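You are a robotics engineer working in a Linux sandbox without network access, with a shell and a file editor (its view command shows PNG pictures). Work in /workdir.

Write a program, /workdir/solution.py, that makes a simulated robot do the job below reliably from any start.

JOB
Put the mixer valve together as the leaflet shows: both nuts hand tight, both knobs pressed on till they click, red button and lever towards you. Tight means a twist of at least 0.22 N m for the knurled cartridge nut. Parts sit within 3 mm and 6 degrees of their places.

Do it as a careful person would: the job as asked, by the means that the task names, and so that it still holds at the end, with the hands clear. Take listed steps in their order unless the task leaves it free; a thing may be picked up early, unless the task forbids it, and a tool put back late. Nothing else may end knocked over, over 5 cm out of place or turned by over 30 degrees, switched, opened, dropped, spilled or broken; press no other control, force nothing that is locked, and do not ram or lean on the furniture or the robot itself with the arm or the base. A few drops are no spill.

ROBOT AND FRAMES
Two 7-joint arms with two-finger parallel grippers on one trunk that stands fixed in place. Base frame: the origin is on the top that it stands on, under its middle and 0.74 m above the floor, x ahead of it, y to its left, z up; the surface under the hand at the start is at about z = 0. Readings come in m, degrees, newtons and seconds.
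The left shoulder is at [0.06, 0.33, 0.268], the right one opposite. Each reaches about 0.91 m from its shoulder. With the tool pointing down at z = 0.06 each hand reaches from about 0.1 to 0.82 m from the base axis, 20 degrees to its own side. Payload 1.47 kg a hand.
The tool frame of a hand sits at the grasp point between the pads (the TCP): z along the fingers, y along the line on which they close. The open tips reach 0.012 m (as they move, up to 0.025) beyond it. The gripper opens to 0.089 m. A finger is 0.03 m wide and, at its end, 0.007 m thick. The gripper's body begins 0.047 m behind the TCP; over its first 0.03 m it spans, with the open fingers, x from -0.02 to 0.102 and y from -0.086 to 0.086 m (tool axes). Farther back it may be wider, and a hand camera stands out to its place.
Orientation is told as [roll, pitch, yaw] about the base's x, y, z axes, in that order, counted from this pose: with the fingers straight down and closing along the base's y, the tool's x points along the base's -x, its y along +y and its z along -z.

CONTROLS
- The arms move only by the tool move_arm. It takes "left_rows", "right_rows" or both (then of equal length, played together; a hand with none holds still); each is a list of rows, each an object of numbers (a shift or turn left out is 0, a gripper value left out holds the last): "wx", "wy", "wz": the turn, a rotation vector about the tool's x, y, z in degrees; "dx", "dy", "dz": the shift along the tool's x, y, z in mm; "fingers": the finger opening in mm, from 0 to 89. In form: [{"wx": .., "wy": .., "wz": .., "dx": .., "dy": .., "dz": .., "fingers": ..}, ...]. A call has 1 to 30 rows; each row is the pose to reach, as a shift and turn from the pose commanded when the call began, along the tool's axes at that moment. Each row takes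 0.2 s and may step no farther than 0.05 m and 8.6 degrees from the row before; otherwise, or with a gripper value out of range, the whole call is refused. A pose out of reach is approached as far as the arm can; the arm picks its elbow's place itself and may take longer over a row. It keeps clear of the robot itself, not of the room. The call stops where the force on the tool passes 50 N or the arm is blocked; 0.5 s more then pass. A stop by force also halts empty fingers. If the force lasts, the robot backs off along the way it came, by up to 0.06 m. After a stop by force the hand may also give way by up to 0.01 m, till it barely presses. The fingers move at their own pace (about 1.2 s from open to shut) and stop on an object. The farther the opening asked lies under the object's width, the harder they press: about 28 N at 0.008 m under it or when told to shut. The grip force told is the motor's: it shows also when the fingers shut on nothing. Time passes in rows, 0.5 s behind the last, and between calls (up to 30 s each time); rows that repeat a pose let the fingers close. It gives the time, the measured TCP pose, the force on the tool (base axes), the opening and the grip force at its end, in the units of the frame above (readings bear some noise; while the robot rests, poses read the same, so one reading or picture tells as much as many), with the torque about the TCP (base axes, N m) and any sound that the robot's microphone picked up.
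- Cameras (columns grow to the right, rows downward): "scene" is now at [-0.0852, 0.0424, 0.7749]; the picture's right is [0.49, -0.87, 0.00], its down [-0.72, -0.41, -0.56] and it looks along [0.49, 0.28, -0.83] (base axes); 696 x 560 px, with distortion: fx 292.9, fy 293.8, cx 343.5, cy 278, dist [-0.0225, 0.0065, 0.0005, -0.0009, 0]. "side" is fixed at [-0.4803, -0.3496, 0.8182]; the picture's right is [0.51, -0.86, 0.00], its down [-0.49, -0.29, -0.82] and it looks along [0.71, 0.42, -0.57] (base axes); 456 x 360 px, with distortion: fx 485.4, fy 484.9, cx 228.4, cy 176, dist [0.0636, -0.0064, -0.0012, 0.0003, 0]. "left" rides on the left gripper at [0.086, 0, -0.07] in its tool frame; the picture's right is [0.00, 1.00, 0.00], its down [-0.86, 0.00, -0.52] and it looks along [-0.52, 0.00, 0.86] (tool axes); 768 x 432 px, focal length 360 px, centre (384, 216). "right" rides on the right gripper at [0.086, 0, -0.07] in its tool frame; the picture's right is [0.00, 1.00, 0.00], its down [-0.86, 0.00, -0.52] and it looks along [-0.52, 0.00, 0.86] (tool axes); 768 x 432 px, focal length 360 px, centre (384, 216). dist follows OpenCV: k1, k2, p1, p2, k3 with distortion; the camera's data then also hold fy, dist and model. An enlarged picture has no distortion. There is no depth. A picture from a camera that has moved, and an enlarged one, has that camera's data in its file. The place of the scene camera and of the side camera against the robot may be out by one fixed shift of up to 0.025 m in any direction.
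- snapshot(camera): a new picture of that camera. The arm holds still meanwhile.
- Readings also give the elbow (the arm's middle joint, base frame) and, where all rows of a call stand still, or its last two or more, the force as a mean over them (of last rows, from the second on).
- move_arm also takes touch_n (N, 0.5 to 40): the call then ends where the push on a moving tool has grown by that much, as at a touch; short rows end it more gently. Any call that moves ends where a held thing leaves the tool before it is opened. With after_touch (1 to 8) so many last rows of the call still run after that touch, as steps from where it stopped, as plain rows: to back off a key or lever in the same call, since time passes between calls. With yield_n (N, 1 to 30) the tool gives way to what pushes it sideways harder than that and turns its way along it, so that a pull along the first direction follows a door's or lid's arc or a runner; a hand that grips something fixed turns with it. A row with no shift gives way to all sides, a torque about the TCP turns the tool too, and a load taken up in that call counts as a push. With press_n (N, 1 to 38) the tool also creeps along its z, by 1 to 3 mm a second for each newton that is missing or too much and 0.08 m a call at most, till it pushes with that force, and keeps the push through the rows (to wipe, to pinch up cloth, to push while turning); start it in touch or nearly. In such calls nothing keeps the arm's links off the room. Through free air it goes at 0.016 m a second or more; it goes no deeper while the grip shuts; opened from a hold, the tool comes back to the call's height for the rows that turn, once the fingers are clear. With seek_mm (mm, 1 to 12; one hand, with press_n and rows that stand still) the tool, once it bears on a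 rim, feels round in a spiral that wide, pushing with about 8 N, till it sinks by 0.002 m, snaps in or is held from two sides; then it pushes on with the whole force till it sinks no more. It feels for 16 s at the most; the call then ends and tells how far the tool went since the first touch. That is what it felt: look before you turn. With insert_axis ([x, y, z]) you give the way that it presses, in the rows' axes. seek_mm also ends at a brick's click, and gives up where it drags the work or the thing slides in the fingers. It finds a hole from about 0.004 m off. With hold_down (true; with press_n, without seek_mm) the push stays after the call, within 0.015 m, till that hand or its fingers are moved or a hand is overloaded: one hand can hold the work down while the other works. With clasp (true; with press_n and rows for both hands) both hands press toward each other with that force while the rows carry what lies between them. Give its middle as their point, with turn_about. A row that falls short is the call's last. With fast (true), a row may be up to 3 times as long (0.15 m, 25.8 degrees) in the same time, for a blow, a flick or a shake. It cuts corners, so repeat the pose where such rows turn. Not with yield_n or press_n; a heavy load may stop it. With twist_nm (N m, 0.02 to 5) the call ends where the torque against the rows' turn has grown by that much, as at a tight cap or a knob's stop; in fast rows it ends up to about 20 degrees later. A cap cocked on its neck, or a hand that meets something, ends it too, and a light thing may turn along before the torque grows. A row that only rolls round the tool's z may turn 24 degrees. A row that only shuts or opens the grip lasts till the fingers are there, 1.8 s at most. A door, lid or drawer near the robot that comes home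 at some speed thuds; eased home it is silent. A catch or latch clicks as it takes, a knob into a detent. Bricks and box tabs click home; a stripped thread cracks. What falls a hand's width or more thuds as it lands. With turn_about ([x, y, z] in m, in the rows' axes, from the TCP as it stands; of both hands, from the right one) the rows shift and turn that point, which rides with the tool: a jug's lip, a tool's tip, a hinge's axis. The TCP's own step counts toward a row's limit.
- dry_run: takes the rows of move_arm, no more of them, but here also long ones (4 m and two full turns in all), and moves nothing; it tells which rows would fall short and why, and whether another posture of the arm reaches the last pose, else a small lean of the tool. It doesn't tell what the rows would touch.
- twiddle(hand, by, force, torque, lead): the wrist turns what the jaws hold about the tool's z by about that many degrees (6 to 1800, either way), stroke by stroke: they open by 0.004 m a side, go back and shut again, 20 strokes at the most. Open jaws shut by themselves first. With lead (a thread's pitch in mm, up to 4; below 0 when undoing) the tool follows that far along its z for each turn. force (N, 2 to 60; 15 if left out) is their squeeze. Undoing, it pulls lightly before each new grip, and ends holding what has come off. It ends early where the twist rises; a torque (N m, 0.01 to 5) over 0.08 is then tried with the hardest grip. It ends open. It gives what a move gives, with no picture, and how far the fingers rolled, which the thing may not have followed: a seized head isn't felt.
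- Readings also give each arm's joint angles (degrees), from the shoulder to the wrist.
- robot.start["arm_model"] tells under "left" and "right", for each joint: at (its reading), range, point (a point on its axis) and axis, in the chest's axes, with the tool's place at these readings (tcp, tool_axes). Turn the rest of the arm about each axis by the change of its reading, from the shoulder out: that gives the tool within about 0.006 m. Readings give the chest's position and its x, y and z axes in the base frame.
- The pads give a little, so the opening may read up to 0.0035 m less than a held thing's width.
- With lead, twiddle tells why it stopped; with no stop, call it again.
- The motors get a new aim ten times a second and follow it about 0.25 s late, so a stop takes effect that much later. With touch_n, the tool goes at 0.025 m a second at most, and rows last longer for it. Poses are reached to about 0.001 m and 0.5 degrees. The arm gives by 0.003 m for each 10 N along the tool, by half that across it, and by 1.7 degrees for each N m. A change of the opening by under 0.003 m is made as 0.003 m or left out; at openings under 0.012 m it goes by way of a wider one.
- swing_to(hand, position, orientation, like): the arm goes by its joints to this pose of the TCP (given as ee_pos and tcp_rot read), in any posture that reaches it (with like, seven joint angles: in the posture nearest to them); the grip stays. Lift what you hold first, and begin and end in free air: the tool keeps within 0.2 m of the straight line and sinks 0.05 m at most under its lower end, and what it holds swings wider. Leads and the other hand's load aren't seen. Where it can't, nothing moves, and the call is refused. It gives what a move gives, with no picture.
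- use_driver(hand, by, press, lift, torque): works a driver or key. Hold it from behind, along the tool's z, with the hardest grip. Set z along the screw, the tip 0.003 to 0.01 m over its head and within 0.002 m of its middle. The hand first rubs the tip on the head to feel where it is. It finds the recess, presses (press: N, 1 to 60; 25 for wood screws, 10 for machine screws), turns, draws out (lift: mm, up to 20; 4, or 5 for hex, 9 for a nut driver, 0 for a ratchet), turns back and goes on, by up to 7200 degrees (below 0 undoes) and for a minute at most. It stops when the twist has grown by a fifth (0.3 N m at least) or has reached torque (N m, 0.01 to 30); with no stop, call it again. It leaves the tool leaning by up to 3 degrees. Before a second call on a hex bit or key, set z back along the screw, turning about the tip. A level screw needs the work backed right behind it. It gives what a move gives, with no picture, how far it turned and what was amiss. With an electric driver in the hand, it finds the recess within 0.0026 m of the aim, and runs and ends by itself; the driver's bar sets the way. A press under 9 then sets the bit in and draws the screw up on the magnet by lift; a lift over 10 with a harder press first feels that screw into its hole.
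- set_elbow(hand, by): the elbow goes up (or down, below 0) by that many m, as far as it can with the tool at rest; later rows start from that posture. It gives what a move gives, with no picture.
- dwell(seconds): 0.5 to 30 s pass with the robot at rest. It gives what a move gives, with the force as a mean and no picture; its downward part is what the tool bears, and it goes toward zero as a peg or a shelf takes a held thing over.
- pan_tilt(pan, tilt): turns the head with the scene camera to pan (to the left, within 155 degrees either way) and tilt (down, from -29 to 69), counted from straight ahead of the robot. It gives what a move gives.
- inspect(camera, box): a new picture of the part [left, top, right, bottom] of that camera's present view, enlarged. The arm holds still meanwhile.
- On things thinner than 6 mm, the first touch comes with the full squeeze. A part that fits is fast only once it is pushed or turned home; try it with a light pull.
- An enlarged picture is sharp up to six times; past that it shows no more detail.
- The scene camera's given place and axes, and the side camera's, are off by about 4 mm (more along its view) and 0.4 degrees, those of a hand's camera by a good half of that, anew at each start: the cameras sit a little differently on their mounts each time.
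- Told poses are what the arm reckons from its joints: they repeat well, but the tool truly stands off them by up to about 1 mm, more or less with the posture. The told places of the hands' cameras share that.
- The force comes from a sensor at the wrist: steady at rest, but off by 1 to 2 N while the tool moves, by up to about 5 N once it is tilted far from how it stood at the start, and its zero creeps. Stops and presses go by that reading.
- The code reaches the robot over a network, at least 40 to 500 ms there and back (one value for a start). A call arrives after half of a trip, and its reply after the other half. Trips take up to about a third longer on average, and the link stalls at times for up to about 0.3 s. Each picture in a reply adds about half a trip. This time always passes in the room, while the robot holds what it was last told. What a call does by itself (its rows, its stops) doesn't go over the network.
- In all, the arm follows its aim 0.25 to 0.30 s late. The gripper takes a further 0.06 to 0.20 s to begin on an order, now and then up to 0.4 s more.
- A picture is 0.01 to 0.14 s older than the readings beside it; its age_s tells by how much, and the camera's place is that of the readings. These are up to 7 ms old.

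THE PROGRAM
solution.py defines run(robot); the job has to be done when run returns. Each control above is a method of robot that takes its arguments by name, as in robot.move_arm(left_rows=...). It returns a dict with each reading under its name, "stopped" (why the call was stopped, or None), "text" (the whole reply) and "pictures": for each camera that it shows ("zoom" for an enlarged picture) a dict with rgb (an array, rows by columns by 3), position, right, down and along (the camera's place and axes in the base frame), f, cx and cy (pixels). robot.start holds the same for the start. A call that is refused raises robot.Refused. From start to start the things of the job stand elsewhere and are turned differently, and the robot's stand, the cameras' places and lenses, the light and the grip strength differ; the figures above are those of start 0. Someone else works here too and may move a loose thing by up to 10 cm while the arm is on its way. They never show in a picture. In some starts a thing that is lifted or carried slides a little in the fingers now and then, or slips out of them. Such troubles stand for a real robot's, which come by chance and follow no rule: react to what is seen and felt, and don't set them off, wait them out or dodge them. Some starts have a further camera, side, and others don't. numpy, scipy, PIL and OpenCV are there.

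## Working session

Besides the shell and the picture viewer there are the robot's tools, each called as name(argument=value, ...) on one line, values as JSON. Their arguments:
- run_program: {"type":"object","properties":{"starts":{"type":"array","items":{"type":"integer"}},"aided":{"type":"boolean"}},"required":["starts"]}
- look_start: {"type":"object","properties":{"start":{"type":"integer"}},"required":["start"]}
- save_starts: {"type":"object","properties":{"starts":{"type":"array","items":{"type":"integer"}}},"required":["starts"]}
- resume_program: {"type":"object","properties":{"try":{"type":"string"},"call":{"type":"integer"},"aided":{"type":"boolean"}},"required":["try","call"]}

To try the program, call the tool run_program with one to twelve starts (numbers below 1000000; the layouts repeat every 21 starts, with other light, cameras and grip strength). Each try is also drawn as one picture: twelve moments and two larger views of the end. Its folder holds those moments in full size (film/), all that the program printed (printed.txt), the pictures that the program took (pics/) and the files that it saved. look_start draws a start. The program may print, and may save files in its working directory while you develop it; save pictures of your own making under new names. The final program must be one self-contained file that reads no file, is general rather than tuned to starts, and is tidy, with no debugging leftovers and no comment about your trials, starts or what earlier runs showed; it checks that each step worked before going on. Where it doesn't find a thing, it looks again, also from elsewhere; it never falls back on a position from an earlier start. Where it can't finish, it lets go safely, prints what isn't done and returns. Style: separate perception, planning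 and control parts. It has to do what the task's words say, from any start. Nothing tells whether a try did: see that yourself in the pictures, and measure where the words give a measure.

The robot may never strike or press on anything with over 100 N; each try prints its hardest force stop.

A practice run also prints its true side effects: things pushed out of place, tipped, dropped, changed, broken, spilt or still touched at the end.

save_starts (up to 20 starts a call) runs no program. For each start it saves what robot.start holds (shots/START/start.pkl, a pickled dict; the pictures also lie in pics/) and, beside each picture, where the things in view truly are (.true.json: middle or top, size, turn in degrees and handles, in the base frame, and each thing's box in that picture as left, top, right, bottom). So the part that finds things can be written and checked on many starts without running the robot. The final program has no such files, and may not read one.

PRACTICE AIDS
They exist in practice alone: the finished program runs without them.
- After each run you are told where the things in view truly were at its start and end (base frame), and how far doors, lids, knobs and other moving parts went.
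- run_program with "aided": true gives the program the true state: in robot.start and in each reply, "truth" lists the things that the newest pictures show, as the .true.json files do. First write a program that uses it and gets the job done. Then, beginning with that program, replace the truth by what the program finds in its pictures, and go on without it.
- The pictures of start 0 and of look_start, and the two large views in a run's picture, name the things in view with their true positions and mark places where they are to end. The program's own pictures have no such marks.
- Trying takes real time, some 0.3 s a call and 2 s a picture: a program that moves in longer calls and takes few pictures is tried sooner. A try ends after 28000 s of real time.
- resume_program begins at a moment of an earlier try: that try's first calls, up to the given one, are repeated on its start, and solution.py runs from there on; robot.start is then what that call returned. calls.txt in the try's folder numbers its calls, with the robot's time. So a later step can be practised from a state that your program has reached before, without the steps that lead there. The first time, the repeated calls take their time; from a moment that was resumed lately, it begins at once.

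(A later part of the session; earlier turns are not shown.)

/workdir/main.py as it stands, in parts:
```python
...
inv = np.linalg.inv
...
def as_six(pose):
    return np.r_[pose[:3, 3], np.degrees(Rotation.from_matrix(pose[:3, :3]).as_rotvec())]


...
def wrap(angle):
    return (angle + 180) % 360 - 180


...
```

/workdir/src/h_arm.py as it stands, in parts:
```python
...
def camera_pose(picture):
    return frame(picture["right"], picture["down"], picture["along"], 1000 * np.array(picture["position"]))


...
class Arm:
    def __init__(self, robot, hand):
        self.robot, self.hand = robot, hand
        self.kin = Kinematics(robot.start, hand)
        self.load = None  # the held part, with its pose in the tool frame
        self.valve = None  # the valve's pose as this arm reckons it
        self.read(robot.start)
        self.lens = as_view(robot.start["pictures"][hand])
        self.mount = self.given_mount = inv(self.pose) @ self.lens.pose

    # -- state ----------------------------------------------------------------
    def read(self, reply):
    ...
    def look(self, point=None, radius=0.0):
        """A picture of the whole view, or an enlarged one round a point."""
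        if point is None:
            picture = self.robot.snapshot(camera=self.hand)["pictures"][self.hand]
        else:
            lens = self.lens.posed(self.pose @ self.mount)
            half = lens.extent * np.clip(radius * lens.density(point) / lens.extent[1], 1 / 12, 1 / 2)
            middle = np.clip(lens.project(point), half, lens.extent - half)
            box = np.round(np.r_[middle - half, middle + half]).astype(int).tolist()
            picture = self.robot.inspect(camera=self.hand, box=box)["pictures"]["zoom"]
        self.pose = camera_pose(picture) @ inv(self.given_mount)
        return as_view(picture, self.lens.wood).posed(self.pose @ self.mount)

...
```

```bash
        approach = plan_search_view(self.world, self.spots, self.chances)
        if approach is None or approach.cost > -0.25:
            return self.overview()
        self.travel(approach)
        self.observe(approach.arm.look(), self.world.valve @ shift(y=-50), 510, 345)


def persist(action, tries):
    """Repeats an action until it goes without a setback."""
    for _ in range(tries):
        try:
            return action()
        except Setback as setback:
            reason = setback
    raise GiveUp(reason)


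# =============================================================================
# The job: the leaflet's steps
# =============================================================================


@dataclass
class Step:
    name: str
    kind: Kind
    along: float  # where on the valve
    foot: float  # height of the part's foot when it is home
    rest: float  # ... when it is merely put on
    entry: float  # ... when it may first touch

    def seat(self, valve, foot=None):
        return valve @ shift(self.along, 0, self.foot if foot is None else foot)


STEPS = (Step("white cartridge into the hot bore", WHITE, -BORE_X, 48, 48, 73),
         Step("blue cartridge into the cold bore", FLOW, BORE_X, 48, 48, 73),
         Step("nut on the hot side", NUTS, -BORE_X, 66, 70.3, 84),
         Step("nut on the cold side", NUTS, BORE_X, 66, 70.3, 84),
         Step("stop ring on the white cartridge", RING, -BORE_X, 82, 82, 91),
         Step("sleeve on the hot side", SLEEVES, -BORE_X, 48, 48, 83),
         Step("sleeve on the cold side", SLEEVES, BORE_X, 48, 48, 83),
         Step("face plate", PLATE, 0, 68, 68, 93),
         Step("temperature knob", KNOB, -BORE_X, 94, 108.5, 111),
         Step("lever knob", LEVER, BORE_X, 94, 108.5, 111))
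NUT_PITCH = 1.5
NUT_TORQUE = 0.35  # N m; well above the 0.22 that counts as tight
TOUCH = 4.0  # N


class Fitter:
    """Takes the parts and fits them to the valve."""

    def __init__(self, lookout):
        self.lookout, self.world = lookout, lookout.world

    # -- taking and putting down ----------------------------------------------

    def grasp(self, approach, part):
        """Goes down an approach, closes on the part and lifts it."""
        arm, kind = approach.arm, part.kind
        if arm.glide(approach.low @ shift(z=-45), touch_n=TOUCH) and arm.glide(approach.low, 4, touch_n=TOUCH):
            arm.grip(0)
            if abs(arm.opening - kind.width) < 2.5:
                hold = inv(arm.pose) @ part.pose
                arm.load = Part(kind, shift(y=-hold[1, 3]) @ hold)
                self.world.loose.remove(part)
            else:
                arm.grip(kind.opening)
        arm.glide(approach.high, 15)
        if not arm.load:
            raise Setback(f"the fingers missed the {kind.name}")

    def take(self, part, seat):
        """Looks at a part from above and takes it; gives the approach, or None if it wasn't there."""
        approach = plan_grasp(self.world, part, seat)
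        for _ in range(4):
            if approach is None:
                return self.make_room(part)
            arm = approach.arm
            arm.grip(part.kind.opening)
            self.lookout.travel(approach)
            part = self.lookout.examine(arm, part)
            if part is None:
                return None
            approach = plan_grasp(self.world, part, seat)
            if approach and approach.arm is arm and abs(approach.angles - arm.angles).max() < 20:
                self.grasp(approach, part)
                return approach
        raise Setback(f"the {part.kind.name} can't be reached")

    def make_room(self, part):
        """Moves away the neighbour that keeps the fingers from a part."""
        for other in sorted(self.world.loose, key=lambda p: apart(p.pose, part.pose))[1:3]:
            if plan_grasp(self.world, part, None, [other]) and plan_grasp(self.world, other, None):
                return self.move_aside(other, [part.middle])
        raise Setback(f"the {part.kind.name} can't be reached")

    def move_aside(self, part, shunned):
        approach = self.take(part, None)
        if approach:
            self.set_down(approach.arm, shunned)

    def set_down(self, arm, shunned=()):
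        """Stands the held part on a free spot."""
        kind = arm.load.kind
        self.measure_load(arm)
        approach = plan_set_down(self.world, arm, kind, arm.load.pose, shunned)
        self.lookout.travel(approach)
        arm.glide(shift(z=15) @ approach.low, touch_n=TOUCH)
        if not arm.stopped:
            arm.glide(shift(z=-12) @ approach.low, 2, touch_n=TOUCH)
        part = arm.held()
        if abs(part.pose[2, 3]) > 10:
            arm.glide(approach.high)
            return self.set_down(arm, [*shunned, part.middle])
        arm.let_go(kind.opening)
        self.world.loose.append(Part(kind, shift(*part.pose[:2, 3]) @ turn(z=yaw_of(part.pose)), 1.0))
        arm.glide(approach.high, 15)

    def fetch(self, step):
        """Gives an arm that holds the step's part in a grip that suits its seat."""
        misses = 0
        for _ in range(20):
            parts = [part for part in self.world.loose if part.kind is step.kind]
            if parts:
                approach = self.take(max(parts, key=lambda part: part.score), step.seat(self.world.valve))
                if approach and approach.direct:
                    return approach.arm
                if approach:
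                    self.set_down(approach.arm)
                continue
            misses += 1
            covers = [part for part in self.world.loose if part.kind is PLATE]
            if misses == 4 and covers:
                self.move_aside(covers[0], [covers[0].middle])
                self.lookout.suspect(covers[0].middle, 80)
            self.lookout.search()
        raise GiveUp(f"I can't find the {step.kind.name}")

    def measure_load(self, arm):
        part = arm.held()
        view = arm.look(part.middle, part.kind.body.size + 10)
        fit = find_in_hand(view, arm.held(), arm.pose, arm.opening)
        if fit.score > LIKELY:
            arm.load = Part(part.kind, inv(arm.pose) @ fit.pose)

    # -- fitting --------------------------------------------------------------

    def aim(self, arm, step, foot):
        """The tool pose that puts the held part upright over its seat, with its foot at a height."""
        seat = step.seat(arm.valve, foot)
        if step.kind.turns == 1:
            seat = seat @ turn(z=yaw_of(inv(seat) @ arm.held().pose))
        return seat @ inv(arm.load.pose)

    def insert(self, arm, step):
        """Lowers the held part until it rests where it belongs."""
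        self.lookout.travel(plan_placing(self.world, arm, step.kind, arm.load.pose, step.seat(arm.valve)))
        for attempt in range(4):
            self.measure_load(arm)
            arm.glide(self.aim(arm, step, HOVER - 12), 8)
            if arm.glide(self.aim(arm, step, step.entry + 3), 5, touch_n=TOUCH):
                arm.glide(self.aim(arm, step, step.rest - 4), 2, touch_n=TOUCH)
            if attempt and arm.held().pose[2, 3] > step.rest + 2:
                arm.play([{"dz": 0.0}] * 3, press_n=8, seek_mm=2 + attempt)
                arm.glide(shift(z=step.rest - 4 - arm.held().pose[2, 3]) @ arm.pose, 2, touch_n=TOUCH)
            if arm.held().pose[2, 3] < step.rest + 2:
                return
            arm.glide(shift(z=HOVER - arm.held().pose[2, 3]) @ arm.pose, 10)
        self.set_down(arm)
        raise Setback("it doesn't go on")

    def screw(self, arm, step):
        """Turns the nut down until it is tight."""
        arm.let_go(NUTS.opening)
        arm.glide(step.seat(arm.valve, step.rest) @ grip_pose(NUTS, yaw_of(inv(arm.valve) @ arm.pose @ inv(DOWN))), 2)
        return any(arm.twiddle(720, NUT_PITCH, NUT_TORQUE) for _ in range(3))

    def press(self, arm, step):
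        """Pushes the held knob onto its stem until it clicks."""
        arm.glide(shift(z=-26) @ arm.pose, 3, touch_n=30)
        return arm.clicked()

    def inspect_seat(self, arm, step):
        """Lifts the open hand off a part and measures where the part sits."""
        seat, kind = step.seat(arm.valve), step.kind
        arm.glide(shift(z=HOVER - step.foot) @ arm.pose, 15)
        view = arm.look(apply(seat, kind.body.middle), kind.body.size + 14)
        return find_on_seat(view, kind, seat, [(VALVE, arm.valve)] + [part.shape for part in self.world.mounted])

    def fit(self, step):
        arm = self.fetch(step)
        self.insert(arm, step)
        firm = self.screw(arm, step) if step.kind is NUTS else self.press(arm, step) if step.rest > 100 else True
        arm.let_go(step.kind.width + 9)
        part = self.inspect_seat(arm, step)
        off = inv(step.seat(arm.valve)) @ part.pose
        if not (firm and part.score > LIKELY and norm(place(off)) < 2.2 and norm(as_six(off)[3:]) < 4.5):
            raise GiveUp(f"the {step.kind.name} isn't home")
        self.world.mounted.append(Part(step.kind, step.seat(self.world.valve)))
        self.lookout.wanted.remove(step.kind)

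    def carry_out(self, step):
        def attempt():
            try:
                self.fit(step)
            except Slipped as slip:
                self.lookout.suspect(slip.args[0], 120)
                raise

        persist(attempt, 6)

    def withdraw(self):
        """Takes the hands clear of the valve."""
        valve = np.array([[*apply(self.world.valve, [0, 0, 60]), 140]])
        for arm in self.world.arms:
            self.lookout.park(arm, lambda balls: np.minimum(ball_gaps(balls, valve), 120))


def run(robot):
    left = list(STEPS)
    try:
        lookout = Lookout(robot)
        lookout.prepare()
        fitter = Fitter(lookout)
        while left:
            fitter.carry_out(left[0])
            left.pop(0)
        fitter.withdraw()
        print("The mixer valve is assembled.")
    except GiveUp as reason:
        print(f"Stopped: {reason}. Not done: {', '.join(step.name for step in left)}.")
E
cat > tools/wrap.py <<'E'
"""Dev wrapper: runs main.py with logging."""
import sys,time,pickle,traceback,os,types
import numpy as np
def run(robot):
    M=types.ModuleType('mainmod');sys.modules['mainmod']=M
    exec(compile(SOURCE,'main.py','exec'),M.__dict__)
    np.set_printoptions(precision=2,suppress=True,linewidth=250)
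    log=open('log.txt','w');rec=[];state={'t':0,'n':0}
    def L(*a): print('%6.1f #%d'%(state['t'],state['n']),*a,file=log,flush=True)
    M.L=L
    def f(x): return np.round(np.asarray(x,float),1).tolist()
    class R:
        Refused=robot.Refused;start=robot.start
        def __getattr__(s,name):
            def call(**kw):
                state['n']+=1
                try: r=getattr(robot,name)(**kw)
                except robot.Refused as e: L('REFUSED',name,e);raise
                state['t']=r.get('time',state['t'])
                if 'truth' in r and r['truth']: state['truth']=r['truth']
                h=kw.get('hand') or ('left' if 'left_rows' in kw else 'right' if 'right_rows' in kw else None)
                if h and h+'_ee_pos' in r:
                    ex=[l for l in r['text'].split('\n') if l and not l.startswith(('left_','right_','chest','head pan','time','stopped'))]
                    o={k:v for k,v in kw.items() if k not in('hand','left_rows','right_rows','position','orientation','like')}
                    rows=kw.get(h+'_rows')
                    L('  ',name[:5],h[0],(len(rows),{k:round(v,1) for k,v in rows[-1].items() if abs(v)>.05 or k=='fingers'}) if rows else '',o or '','->',f(np.array(r[h+'_ee_pos'])*1000),r[h+'_tcp_rot'],'q',np.round(r[h+'_joint angles']).astype(int).tolist(),
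                      ('dq %.0f'%abs(np.array(r[h+'_joint angles'])-kw['like']).max()) if 'like' in kw else '','F',r[h+'_contact_force'],'Mz',r[h+'_moment'][2],'w',round(r[h+'_width']*1000,1),(r['stopped'] or '')[:110],ex or '')
                return r
            return call
    orig=M.Arm.look
    def look(s,*a):
        v=orig(s,*a);v.n=state['n'];return v
    M.Arm.look=look
    def six(p): return f(M.as_six(p))
    def P(p): return '%s %.2f %s y%.1f t%.1f'%(p.kind.name,p.score,f(M.place(p.pose)),M.yaw_of(p.pose),M.tilt_of(p.pose))
    def hook(owner,name,after=None,before=None):
        o=getattr(owner,name,None)
        if o is None: return
        def w(*a,**k):
            if before: before(*a,**k)
            t=time.process_time()
            try: r=o(*a,**k)
            except Exception as e:
                if not getattr(e,'seen',0):
                    e.seen=1;L('EXC in',name,repr(e));print('%.0f'%state['t'],name,repr(e)[:110])
                raise
            dt=time.process_time()-t
            if after: after(r,dt,*a,**k)
            return r
        setattr(owner,name,w)
    def keep(tag,view,**kw): rec.append(dict(tag=tag,n=getattr(view,'n',state['n']),camera=view.pose,wood=view.wood,**kw))
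    hook(M,'find_valve',lambda r,dt,*a:L('valve',round(r[0],2),six(r[1]) if r[1] is not None else None,'wood',a[0].wood))
    hook(M,'find_leaflet',lambda r,dt,*a:L('leaflet',round(r[0],2),six(r[1])))
    hook(M,'find_wall',lambda r,dt,*a:L('wall',six(M.inv(a[1])@r)))
    hook(M,'find_valve_closely',lambda r,dt,*a:L('valve closely',round(r[0],2),six(r[1]),'wood',a[0].wood))
    def fm(r,dt,views,valve):
        L('mount error',M.as_six(r[0]),'valve',M.as_six(r[1]),[round(M.score_of(v.posed(v.pose@r[0]),M.VALVE_TOP,r[1]),2) for v in views])
        for v in views: keep('cal',v,error=r[0],valve=r[1])
    hook(M,'fit_mount',fm)
    NOM=M.frame([0,1,0],[-.856,0,-.517],[-.517,0,.856],[86,0,-70])
    hook(M.Lookout,'calibrate',lambda r,dt,s,arm:L('mount vs nominal',arm.hand,M.as_six(M.inv(NOM)@arm.mount),'given',M.as_six(M.inv(NOM)@arm.given_mount)))
    hook(M,'align_to_valve',lambda r,dt,*a:L('scene shift',f(r.eye-a[0].eye)))
    def ob(r,dt,s,view,*a,**k):
        L('observe %.1fs'%dt,' | '.join(P(p) for p in s.world.loose));keep('observe',view,parts=[(p.kind.name,p.pose,p.score) for p in s.world.loose],valve=s.world.valve,leaflet=s.world.leaflet,wall=s.world.wall,angles=[x.angles for x in s.arms],openings=[x.opening for x in s.arms],wanted=[k.name for k in s.wanted],mounted=[(p.kind.name,p.pose) for p in s.world.mounted],window=a)
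    hook(M.Lookout,'observe',ob)
    def rf(r,dt,view,part,*a): L('refind',P(r),'was',P(part));keep('refind',view,kind=r.kind.name,pose=r.pose,start=part.pose,score=r.score)
    hook(M,'refind',rf)
    def ih(r,dt,view,part,tool,opening):
        a,b=M.inv(tool)@part.pose,M.inv(tool)@r.pose
        L('in hand %.1fs'%dt,r.kind.name,round(r.score,2),'change',M.place(b)-M.place(a),M.as_six(b@M.inv(a))[3:],'hold',M.place(b));keep('hand',view,kind=r.kind.name,pose=r.pose,start=part.pose,tool=tool,opening=opening,score=r.score)
    hook(M,'find_in_hand',ih)
    def os_(r,dt,view,kind,seat,screens):
        L('on seat',kind.name,round(r.score,2),M.as_six(M.inv(seat)@r.pose));keep('seat',view,kind=kind.name,pose=r.pose,start=seat,score=r.score)
    hook(M,'find_on_seat',os_)
    def ap(tag): return lambda r,dt,*a,**k:L(tag,'%.1fs'%dt,(r.arm.hand,round(r.cost,2),'direct' if r.direct else 'INDIRECT',f(M.place(r.low)),'lean %.0f'%(180-M.tilt_of(r.low)),np.round(r.low_angles).astype(int).tolist()) if r else None)
    hook(M,'plan_grasp',ap('plan_grasp'));hook(M,'plan_set_down',ap('plan_set_down'));hook(M,'plan_search_view',ap('plan_search'))
    hook(M,'plan_travel',lambda r,dt,*a:(dt>1 or r is None) and L('plan_travel %.1fs'%dt,r and [len(x) for x in r]))
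    hook(M.Fitter,'carry_out',before=lambda s,step:L('=== STEP',step.name))
    hook(M.Fitter,'insert',lambda r,dt,s,arm,step:L('inserted: foot %.1f over rest'%(arm.held().pose[2,3]-step.rest),'off',M.place(M.inv(step.seat(arm.valve))@arm.held().pose)[:2]))
    for o,n in ((M.Fitter,'fit'),(M.Fitter,'set_down'),(M.Lookout,'travel'),(M.Fitter,'withdraw')): hook(o,n)
    t0=time.time()
    try:
        EXTRA(M,L) if EXTRA else None
        M.run(R())
    except Exception:
        L(traceback.format_exc());print(traceback.format_exc()[-500:])
    finally:
        pickle.dump(rec,open('rec.pkl','wb'));print('t',state['t'],'real %.0f cpu %.0f'%(time.time()-t0,time.process_time()))
E
cat > tools/build.py <<'E'
import sys;sys.path.insert(0,'/workdir/tools')
import dev
extra=open(sys.argv[1]).read() if len(sys.argv)>1 else 'EXTRA=None\n'
open('/workdir/solution.py','w').write('SOURCE='+repr(dev.src)+'\n'+extra+open('/workdir/tools/wrap.py').read())
E
python3 tools/build.py; python3 -m pyflakes main.py 2>/dev/null; python3 - <<'E'
import sys;sys.path.insert(0,'/workdir/tools')
from dev import *
NOM=frame([0,1,0],[-.856,0,-.517],[-.517,0,.856],[86,0,-70])
class R: pass
for n in range(0,20,3):
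    R.start=pickle.load(open(f'/workdir/shots/{n}/start.pkl','rb'))
    for h in('left','right'):
        a=Arm(R,h);print(n,h,as_six(inv(NOM)@a.given_mount),a.lens.focal,a.lens.centre,a.lens.extent,list(R.start['pictures']))
E
```

```text
0 left [-0.25  1.35  1.63  0.01 -0.   -0.02] 360.0 [384. 216.] [768 432] ['scene', 'right', 'left', 'side']
0 right [-1.   -0.44 -0.62  0.08 -0.04 -0.04] 360.0 [384. 216.] [768 432] ['scene', 'right', 'left', 'side']
3 left [-0.95  0.24  0.96 -0.02  0.05 -0.05] 360.0 [384. 216.] [768 432] ['scene', 'right', 'left', 'side']
3 right [ 0.8  -0.27 -0.52 -0.04 -0.04 -0.02] 360.0 [384. 216.] [768 432] ['scene', 'right', 'left', 'side']
6 left [-0.62 -0.93  0.37  0.02  0.02 -0.04] 360.0 [384. 216.] [768 432] ['scene', 'right', 'left', 'side']
6 right [0.88 0.79 0.24 0.   0.05 0.04] 360.0 [384. 216.] [768 432] ['scene', 'right', 'left', 'side']
9 left [-0.05  1.3   1.72  0.06 -0.   -0.05] 360.0 [384. 216.] [768 432] ['scene', 'right', 'left', 'side']
9 right [-0.6  -0.86 -0.52  0.01 -0.03 -0.01] 360.0 [384. 216.] [768 432] ['scene', 'right', 'left', 'side']
12 left [ 0.35 -1.08  0.05  0.02 -0.06  0.05] 360.0 [384. 216.] [768 432] ['scene', 'right', 'left', 'side']
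12 right [ 0.8   1.27  0.42  0.05 -0.12  0.05] 360.0 [384. 216.] [768 432] ['scene', 'right', 'left', 'side']
15 left [-0.2  -1.18  0.22 -0.06 -0.01 -0.08] 360.0 [384. 216.] [768 432] ['scene', 'right', 'left', 'side']
15 right [ 1.15  0.86  0.35 -0.04  0.08 -0.03] 360.0 [384. 216.] [768 432] ['scene', 'right', 'left', 'side']
18 left [-0.82 -1.04  0.02  0.01 -0.12  0.06] 360.0 [384. 216.] [768 432] ['scene', 'right', 'left', 'side']
18 right [ 1.1   0.67  0.05  0.01 -0.07  0.03] 360.0 [384. 216.] [768 432] ['scene', 'right', 'left', 'side']
```

```bash
cd /workdir; python3 - <<'E'
p='/workdir/src/h_arm.py';s=open(p).read()
s=s.replace("        self.mount = self.given_mount = inv(self.pose) @ self.lens.pose\n","        self.mount = inv(self.pose) @ self.lens.pose\n")
s=s.replace("        self.pose = camera_pose(picture) @ inv(self.given_mount)\n","")
open(p,'w').write(s)
p='/workdir/tools/wrap.py';s=open(p).read()
s=s.replace(",'given',M.as_six(M.inv(NOM)@arm.given_mount)","")
s=s.replace("""                return r
            return call""","""                if name in('inspect','snapshot'): state['told']=M.camera_pose(list(r['pictures'].values())[0])
                return r
            return call""")
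s=s.replace("v=orig(s,*a);v.n=state['n'];return v","v=orig(s,*a);v.n=state['n'];v.tool=s.pose;v.hand=s.hand;v.told=state['told'];return v")
s=s.replace("camera=view.pose,","camera=view.pose,tcp=getattr(view,'tool',None),hand=getattr(view,'hand',None),told=getattr(view,'told',None),")
open(p,'w').write(s)
E
python3 tools/build.py
```

```text
(no output)
```

run_program(starts=[0,2,4,10])

```text
start 0: the program ran to its end; ended at 563 s after 328 calls; force stops 0; side effects: none; picture: runs/014_start0/film.png
truly, at the start (base frame, m): white thermostatic cartridge middle [0.178, -0.085, 0.031], turned 144.0 degrees; chrome sleeve middle [0.485, 0.102, 0.023], turned -135.0 degrees; blue flow cartridge middle [0.705, 0.399, 0.031], turned 117.0 degrees; chrome sleeve middle [0.241, -0.106, 0.023], turned -159.0 degrees; red stop ring middle [0.605, 0.391, 0.005], turned -111.0 degrees; chrome face plate middle [0.355, 0.444, 0.005], turned -26.0 degrees; knurled cartridge nut middle [0.545, 0.307, 0.008], turned -95.0 degrees; temperature knob middle [0.51, 0.475, 0.015], turned 154.0 degrees; knurled cartridge nut middle [0.134, 0.019, 0.008], turned 37.0 degrees; lever knob middle [0.237, 0.354, 0.015], turned -168.0 degrees; leaflet middle [0.563, -0.05, 0.133], turned -127.0 degrees
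truly, at the end (base frame, m): white thermostatic cartridge middle [0.426, 0.171, 0.079], turned -155.0 degrees; chrome sleeve middle [0.426, 0.17, 0.071], turned -150.0 degrees; blue flow cartridge middle [0.366, 0.112, 0.079], turned 72.0 degrees; chrome sleeve middle [0.396, -0.072, 0.021], turned 124.0 degrees; red stop ring middle [0.426, 0.171, 0.086], turned -126.0 degrees; chrome face plate middle [0.572, 0.377, 0.005], turned 45.0 degrees; knurled cartridge nut middle [0.426, 0.171, 0.074], turned -83.0 degrees; temperature knob middle [0.51, 0.475, 0.015], turned 154.0 degrees; knurled cartridge nut middle [0.366, 0.112, 0.074], turned 126.0 degrees; lever knob middle [0.237, 0.354, 0.015], turned -168.0 degrees
385 fit Setback('the fingers missed the stop ring')
452 travel Slipped(array([359.7,  78.9, 182.2]))
538 fit GiveUp("I can't find the sleeve")
Stopped: I can't find the sleeve. Not done: sleeve on the cold side, face plate, temperature knob, lever knob.
t 537.6 real 1237 cpu 59

start 2: the program ran to its end; ended at 9 s after 16 calls; force stops 0; side effects: none; picture: runs/014_start2/film.png
truly, at the start (base frame, m): white thermostatic cartridge middle [0.443, 0.079, 0.031], turned -45.0 degrees; chrome sleeve middle [0.365, 0.336, 0.023], turned 27.0 degrees; blue flow cartridge middle [0.575, 0.209, 0.031], turned -122.0 degrees; chrome sleeve middle [0.217, 0.02, 0.023], turned -15.0 degrees; red stop ring middle [0.138, 0.1, 0.005], turned 35.0 degrees; chrome face plate middle [0.224, 0.328, 0.005], turned -57.0 degrees; knurled cartridge nut middle [0.603, 0.275, 0.008], turned -178.0 degrees; temperature knob middle [0.527, 0.321, 0.015], turned -107.0 degrees; knurled cartridge nut middle [0.408, 0.268, 0.008],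 turned 157.0 degrees; lever knob middle [0.256, 0.126, 0.015], turned 82.0 degrees; leaflet middle [0.561, -0.05, 0.133], turned -143.0 degrees
truly, at the end (base frame, m): white thermostatic cartridge middle [0.443, 0.079, 0.031], turned -45.0 degrees; chrome sleeve middle [0.365, 0.336, 0.023], turned 27.0 degrees; blue flow cartridge middle [0.575, 0.209, 0.031], turned -122.0 degrees; chrome sleeve middle [0.217, 0.02, 0.023], turned -15.0 degrees; red stop ring middle [0.138, 0.1, 0.005], turned 35.0 degrees; chrome face plate middle [0.224, 0.328, 0.005], turned -57.0 degrees; knurled cartridge nut middle [0.603, 0.275, 0.008], turned -178.0 degrees; temperature knob middle [0.527, 0.321, 0.015], turned -107.0 degrees; knurled cartridge nut middle [0.408, 0.268, 0.008], turned 157.0 degrees; lever knob middle [0.256, 0.126, 0.015], turned 82.0 degrees; leaflet middle [0.561, -0.05, 0.133], turned -143.0 degrees
7 calibrate Setback("the valve isn't where it seemed to be")
8 calibrate Setback("the valve isn't where it seemed to be")
9 calibrate Setback("the valve isn't where it seemed to be")
Stopped: the valve isn't where it seemed to be. Not done: white cartridge into the hot bore, blue cartridge into the cold bore, nut on the hot side, nut on the cold side, stop ring on the white cartridge, sleeve on the hot side, sleeve on the cold side, face plate, temperature knob, lever knob.
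t 9.2 real 37 cpu 3

start 4: the program ran to its end; ended at 9 s after 16 calls; force stops 0; side effects: none; picture: runs/014_start4/film.png
truly, at the start (base frame, m): white thermostatic cartridge middle [0.213, -0.148, 0.031], turned -20.0 degrees; chrome sleeve middle [0.602, 0.237, 0.023], turned 133.0 degrees; blue flow cartridge middle [0.393, 0.026, 0.031], turned -41.0 degrees; chrome sleeve middle [0.158, 0.054, 0.023], turned 27.0 degrees; red stop ring middle [0.618, 0.345, 0.005], turned 157.0 degrees; chrome face plate middle [0.234, 0.232, 0.011], turned -91.0 degrees; knurled cartridge nut middle [0.376, 0.293, 0.008], turned -115.0 degrees; temperature knob middle [0.431, 0.36, 0.015], turned 148.0 degrees; knurled cartridge nut middle [0.149, -0.137, 0.008], turned 56.0 degrees; lever knob middle [0.105, 0.145, 0.015], turned 164.0 degrees; leaflet middle [0.564, -0.05, 0.133], turned -126.0 degrees
truly, at the end (base frame, m): white thermostatic cartridge middle [0.213, -0.148, 0.031], turned -20.0 degrees; chrome sleeve middle [0.602, 0.237, 0.023], turned 133.0 degrees; blue flow cartridge middle [0.393, 0.026, 0.031], turned -41.0 degrees; chrome sleeve middle [0.158, 0.054, 0.023], turned 27.0 degrees; red stop ring middle [0.618, 0.345, 0.005], turned 157.0 degrees; chrome face plate middle [0.234, 0.232, 0.011], turned -91.0 degrees; knurled cartridge nut middle [0.376, 0.293, 0.008], turned -115.0 degrees; temperature knob middle [0.431, 0.36, 0.015], turned 148.0 degrees; knurled cartridge nut middle [0.149, -0.137, 0.008], turned 56.0 degrees; lever knob middle [0.105, 0.145, 0.015], turned 164.0 degrees; leaflet middle [0.564, -0.05, 0.133], turned -126.0 degrees
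6 calibrate Setback("the valve isn't where it seemed to be")
7 calibrate Setback("the valve isn't where it seemed to be")
8 calibrate Setback("the valve isn't where it seemed to be")
Stopped: the valve isn't where it seemed to be. Not done: white cartridge into the hot bore, blue cartridge into the cold bore, nut on the hot side, nut on the cold side, stop ring on the white cartridge, sleeve on the hot side, sleeve on the cold side, face plate, temperature knob, lever knob.
t 8.5 real 37 cpu 3

start 10: the program ran to its end; ended at 14 s after 16 calls; force stops 0; side effects: none; picture: runs/014_start10/film.png
truly, at the start (base frame, m): white thermostatic cartridge middle [0.16, 0.109, 0.031], turned -11.0 degrees; chrome sleeve middle [0.589, 0.275, 0.023], turned 110.0 degrees; blue flow cartridge middle [0.461, 0.328, 0.031], turned 102.0 degrees; chrome sleeve middle [0.222, 0.246, 0.023], turned 51.0 degrees; red stop ring middle [0.643, 0.397, 0.005], turned 119.0 degrees; chrome face plate middle [0.29, 0.33, 0.012], turned -56.0 degrees; knurled cartridge nut middle [0.498, 0.379, 0.008], turned -70.0 degrees; temperature knob middle [0.704, 0.276, 0.015], turned -40.0 degrees; knurled cartridge nut middle [0.225, 0.041, 0.008], turned -95.0 degrees; lever knob middle [0.169, -0.08, 0.015], turned 101.0 degrees; leaflet middle [0.472, -0.089, 0.133], turned -116.0 degrees
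truly, at the end (base frame, m): white thermostatic cartridge middle [0.16, 0.109, 0.031], turned -11.0 degrees; chrome sleeve middle [0.589, 0.275, 0.023], turned 110.0 degrees; blue flow cartridge middle [0.461, 0.328, 0.031], turned 102.0 degrees; chrome sleeve middle [0.222, 0.246, 0.023], turned 51.0 degrees; red stop ring middle [0.643, 0.397, 0.005], turned 119.0 degrees; chrome face plate middle [0.29, 0.33, 0.012], turned -56.0 degrees; knurled cartridge nut middle [0.498, 0.379, 0.008], turned -70.0 degrees; temperature knob middle [0.704, 0.276, 0.015], turned -40.0 degrees; knurled cartridge nut middle [0.225, 0.041, 0.008], turned -95.0 degrees; lever knob middle [0.169, -0.08, 0.015], turned 101.0 degrees; leaflet middle [0.472, -0.089, 0.133], turned -116.0 degrees
10 calibrate Setback("the valve isn't where it seemed to be")
12 calibrate Setback("the valve isn't where it seemed to be")
13 calibrate Setback("the valve isn't where it seemed to be")
Stopped: the valve isn't where it seemed to be. Not done: white cartridge into the hot bore, blue cartridge into the cold bore, nut on the hot side, nut on the cold side, stop ring on the white cartridge, sleeve on the hot side, sleeve on the cold side, face plate, temperature knob, lever knob.
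t 13.2 real 45 cpu 3
```

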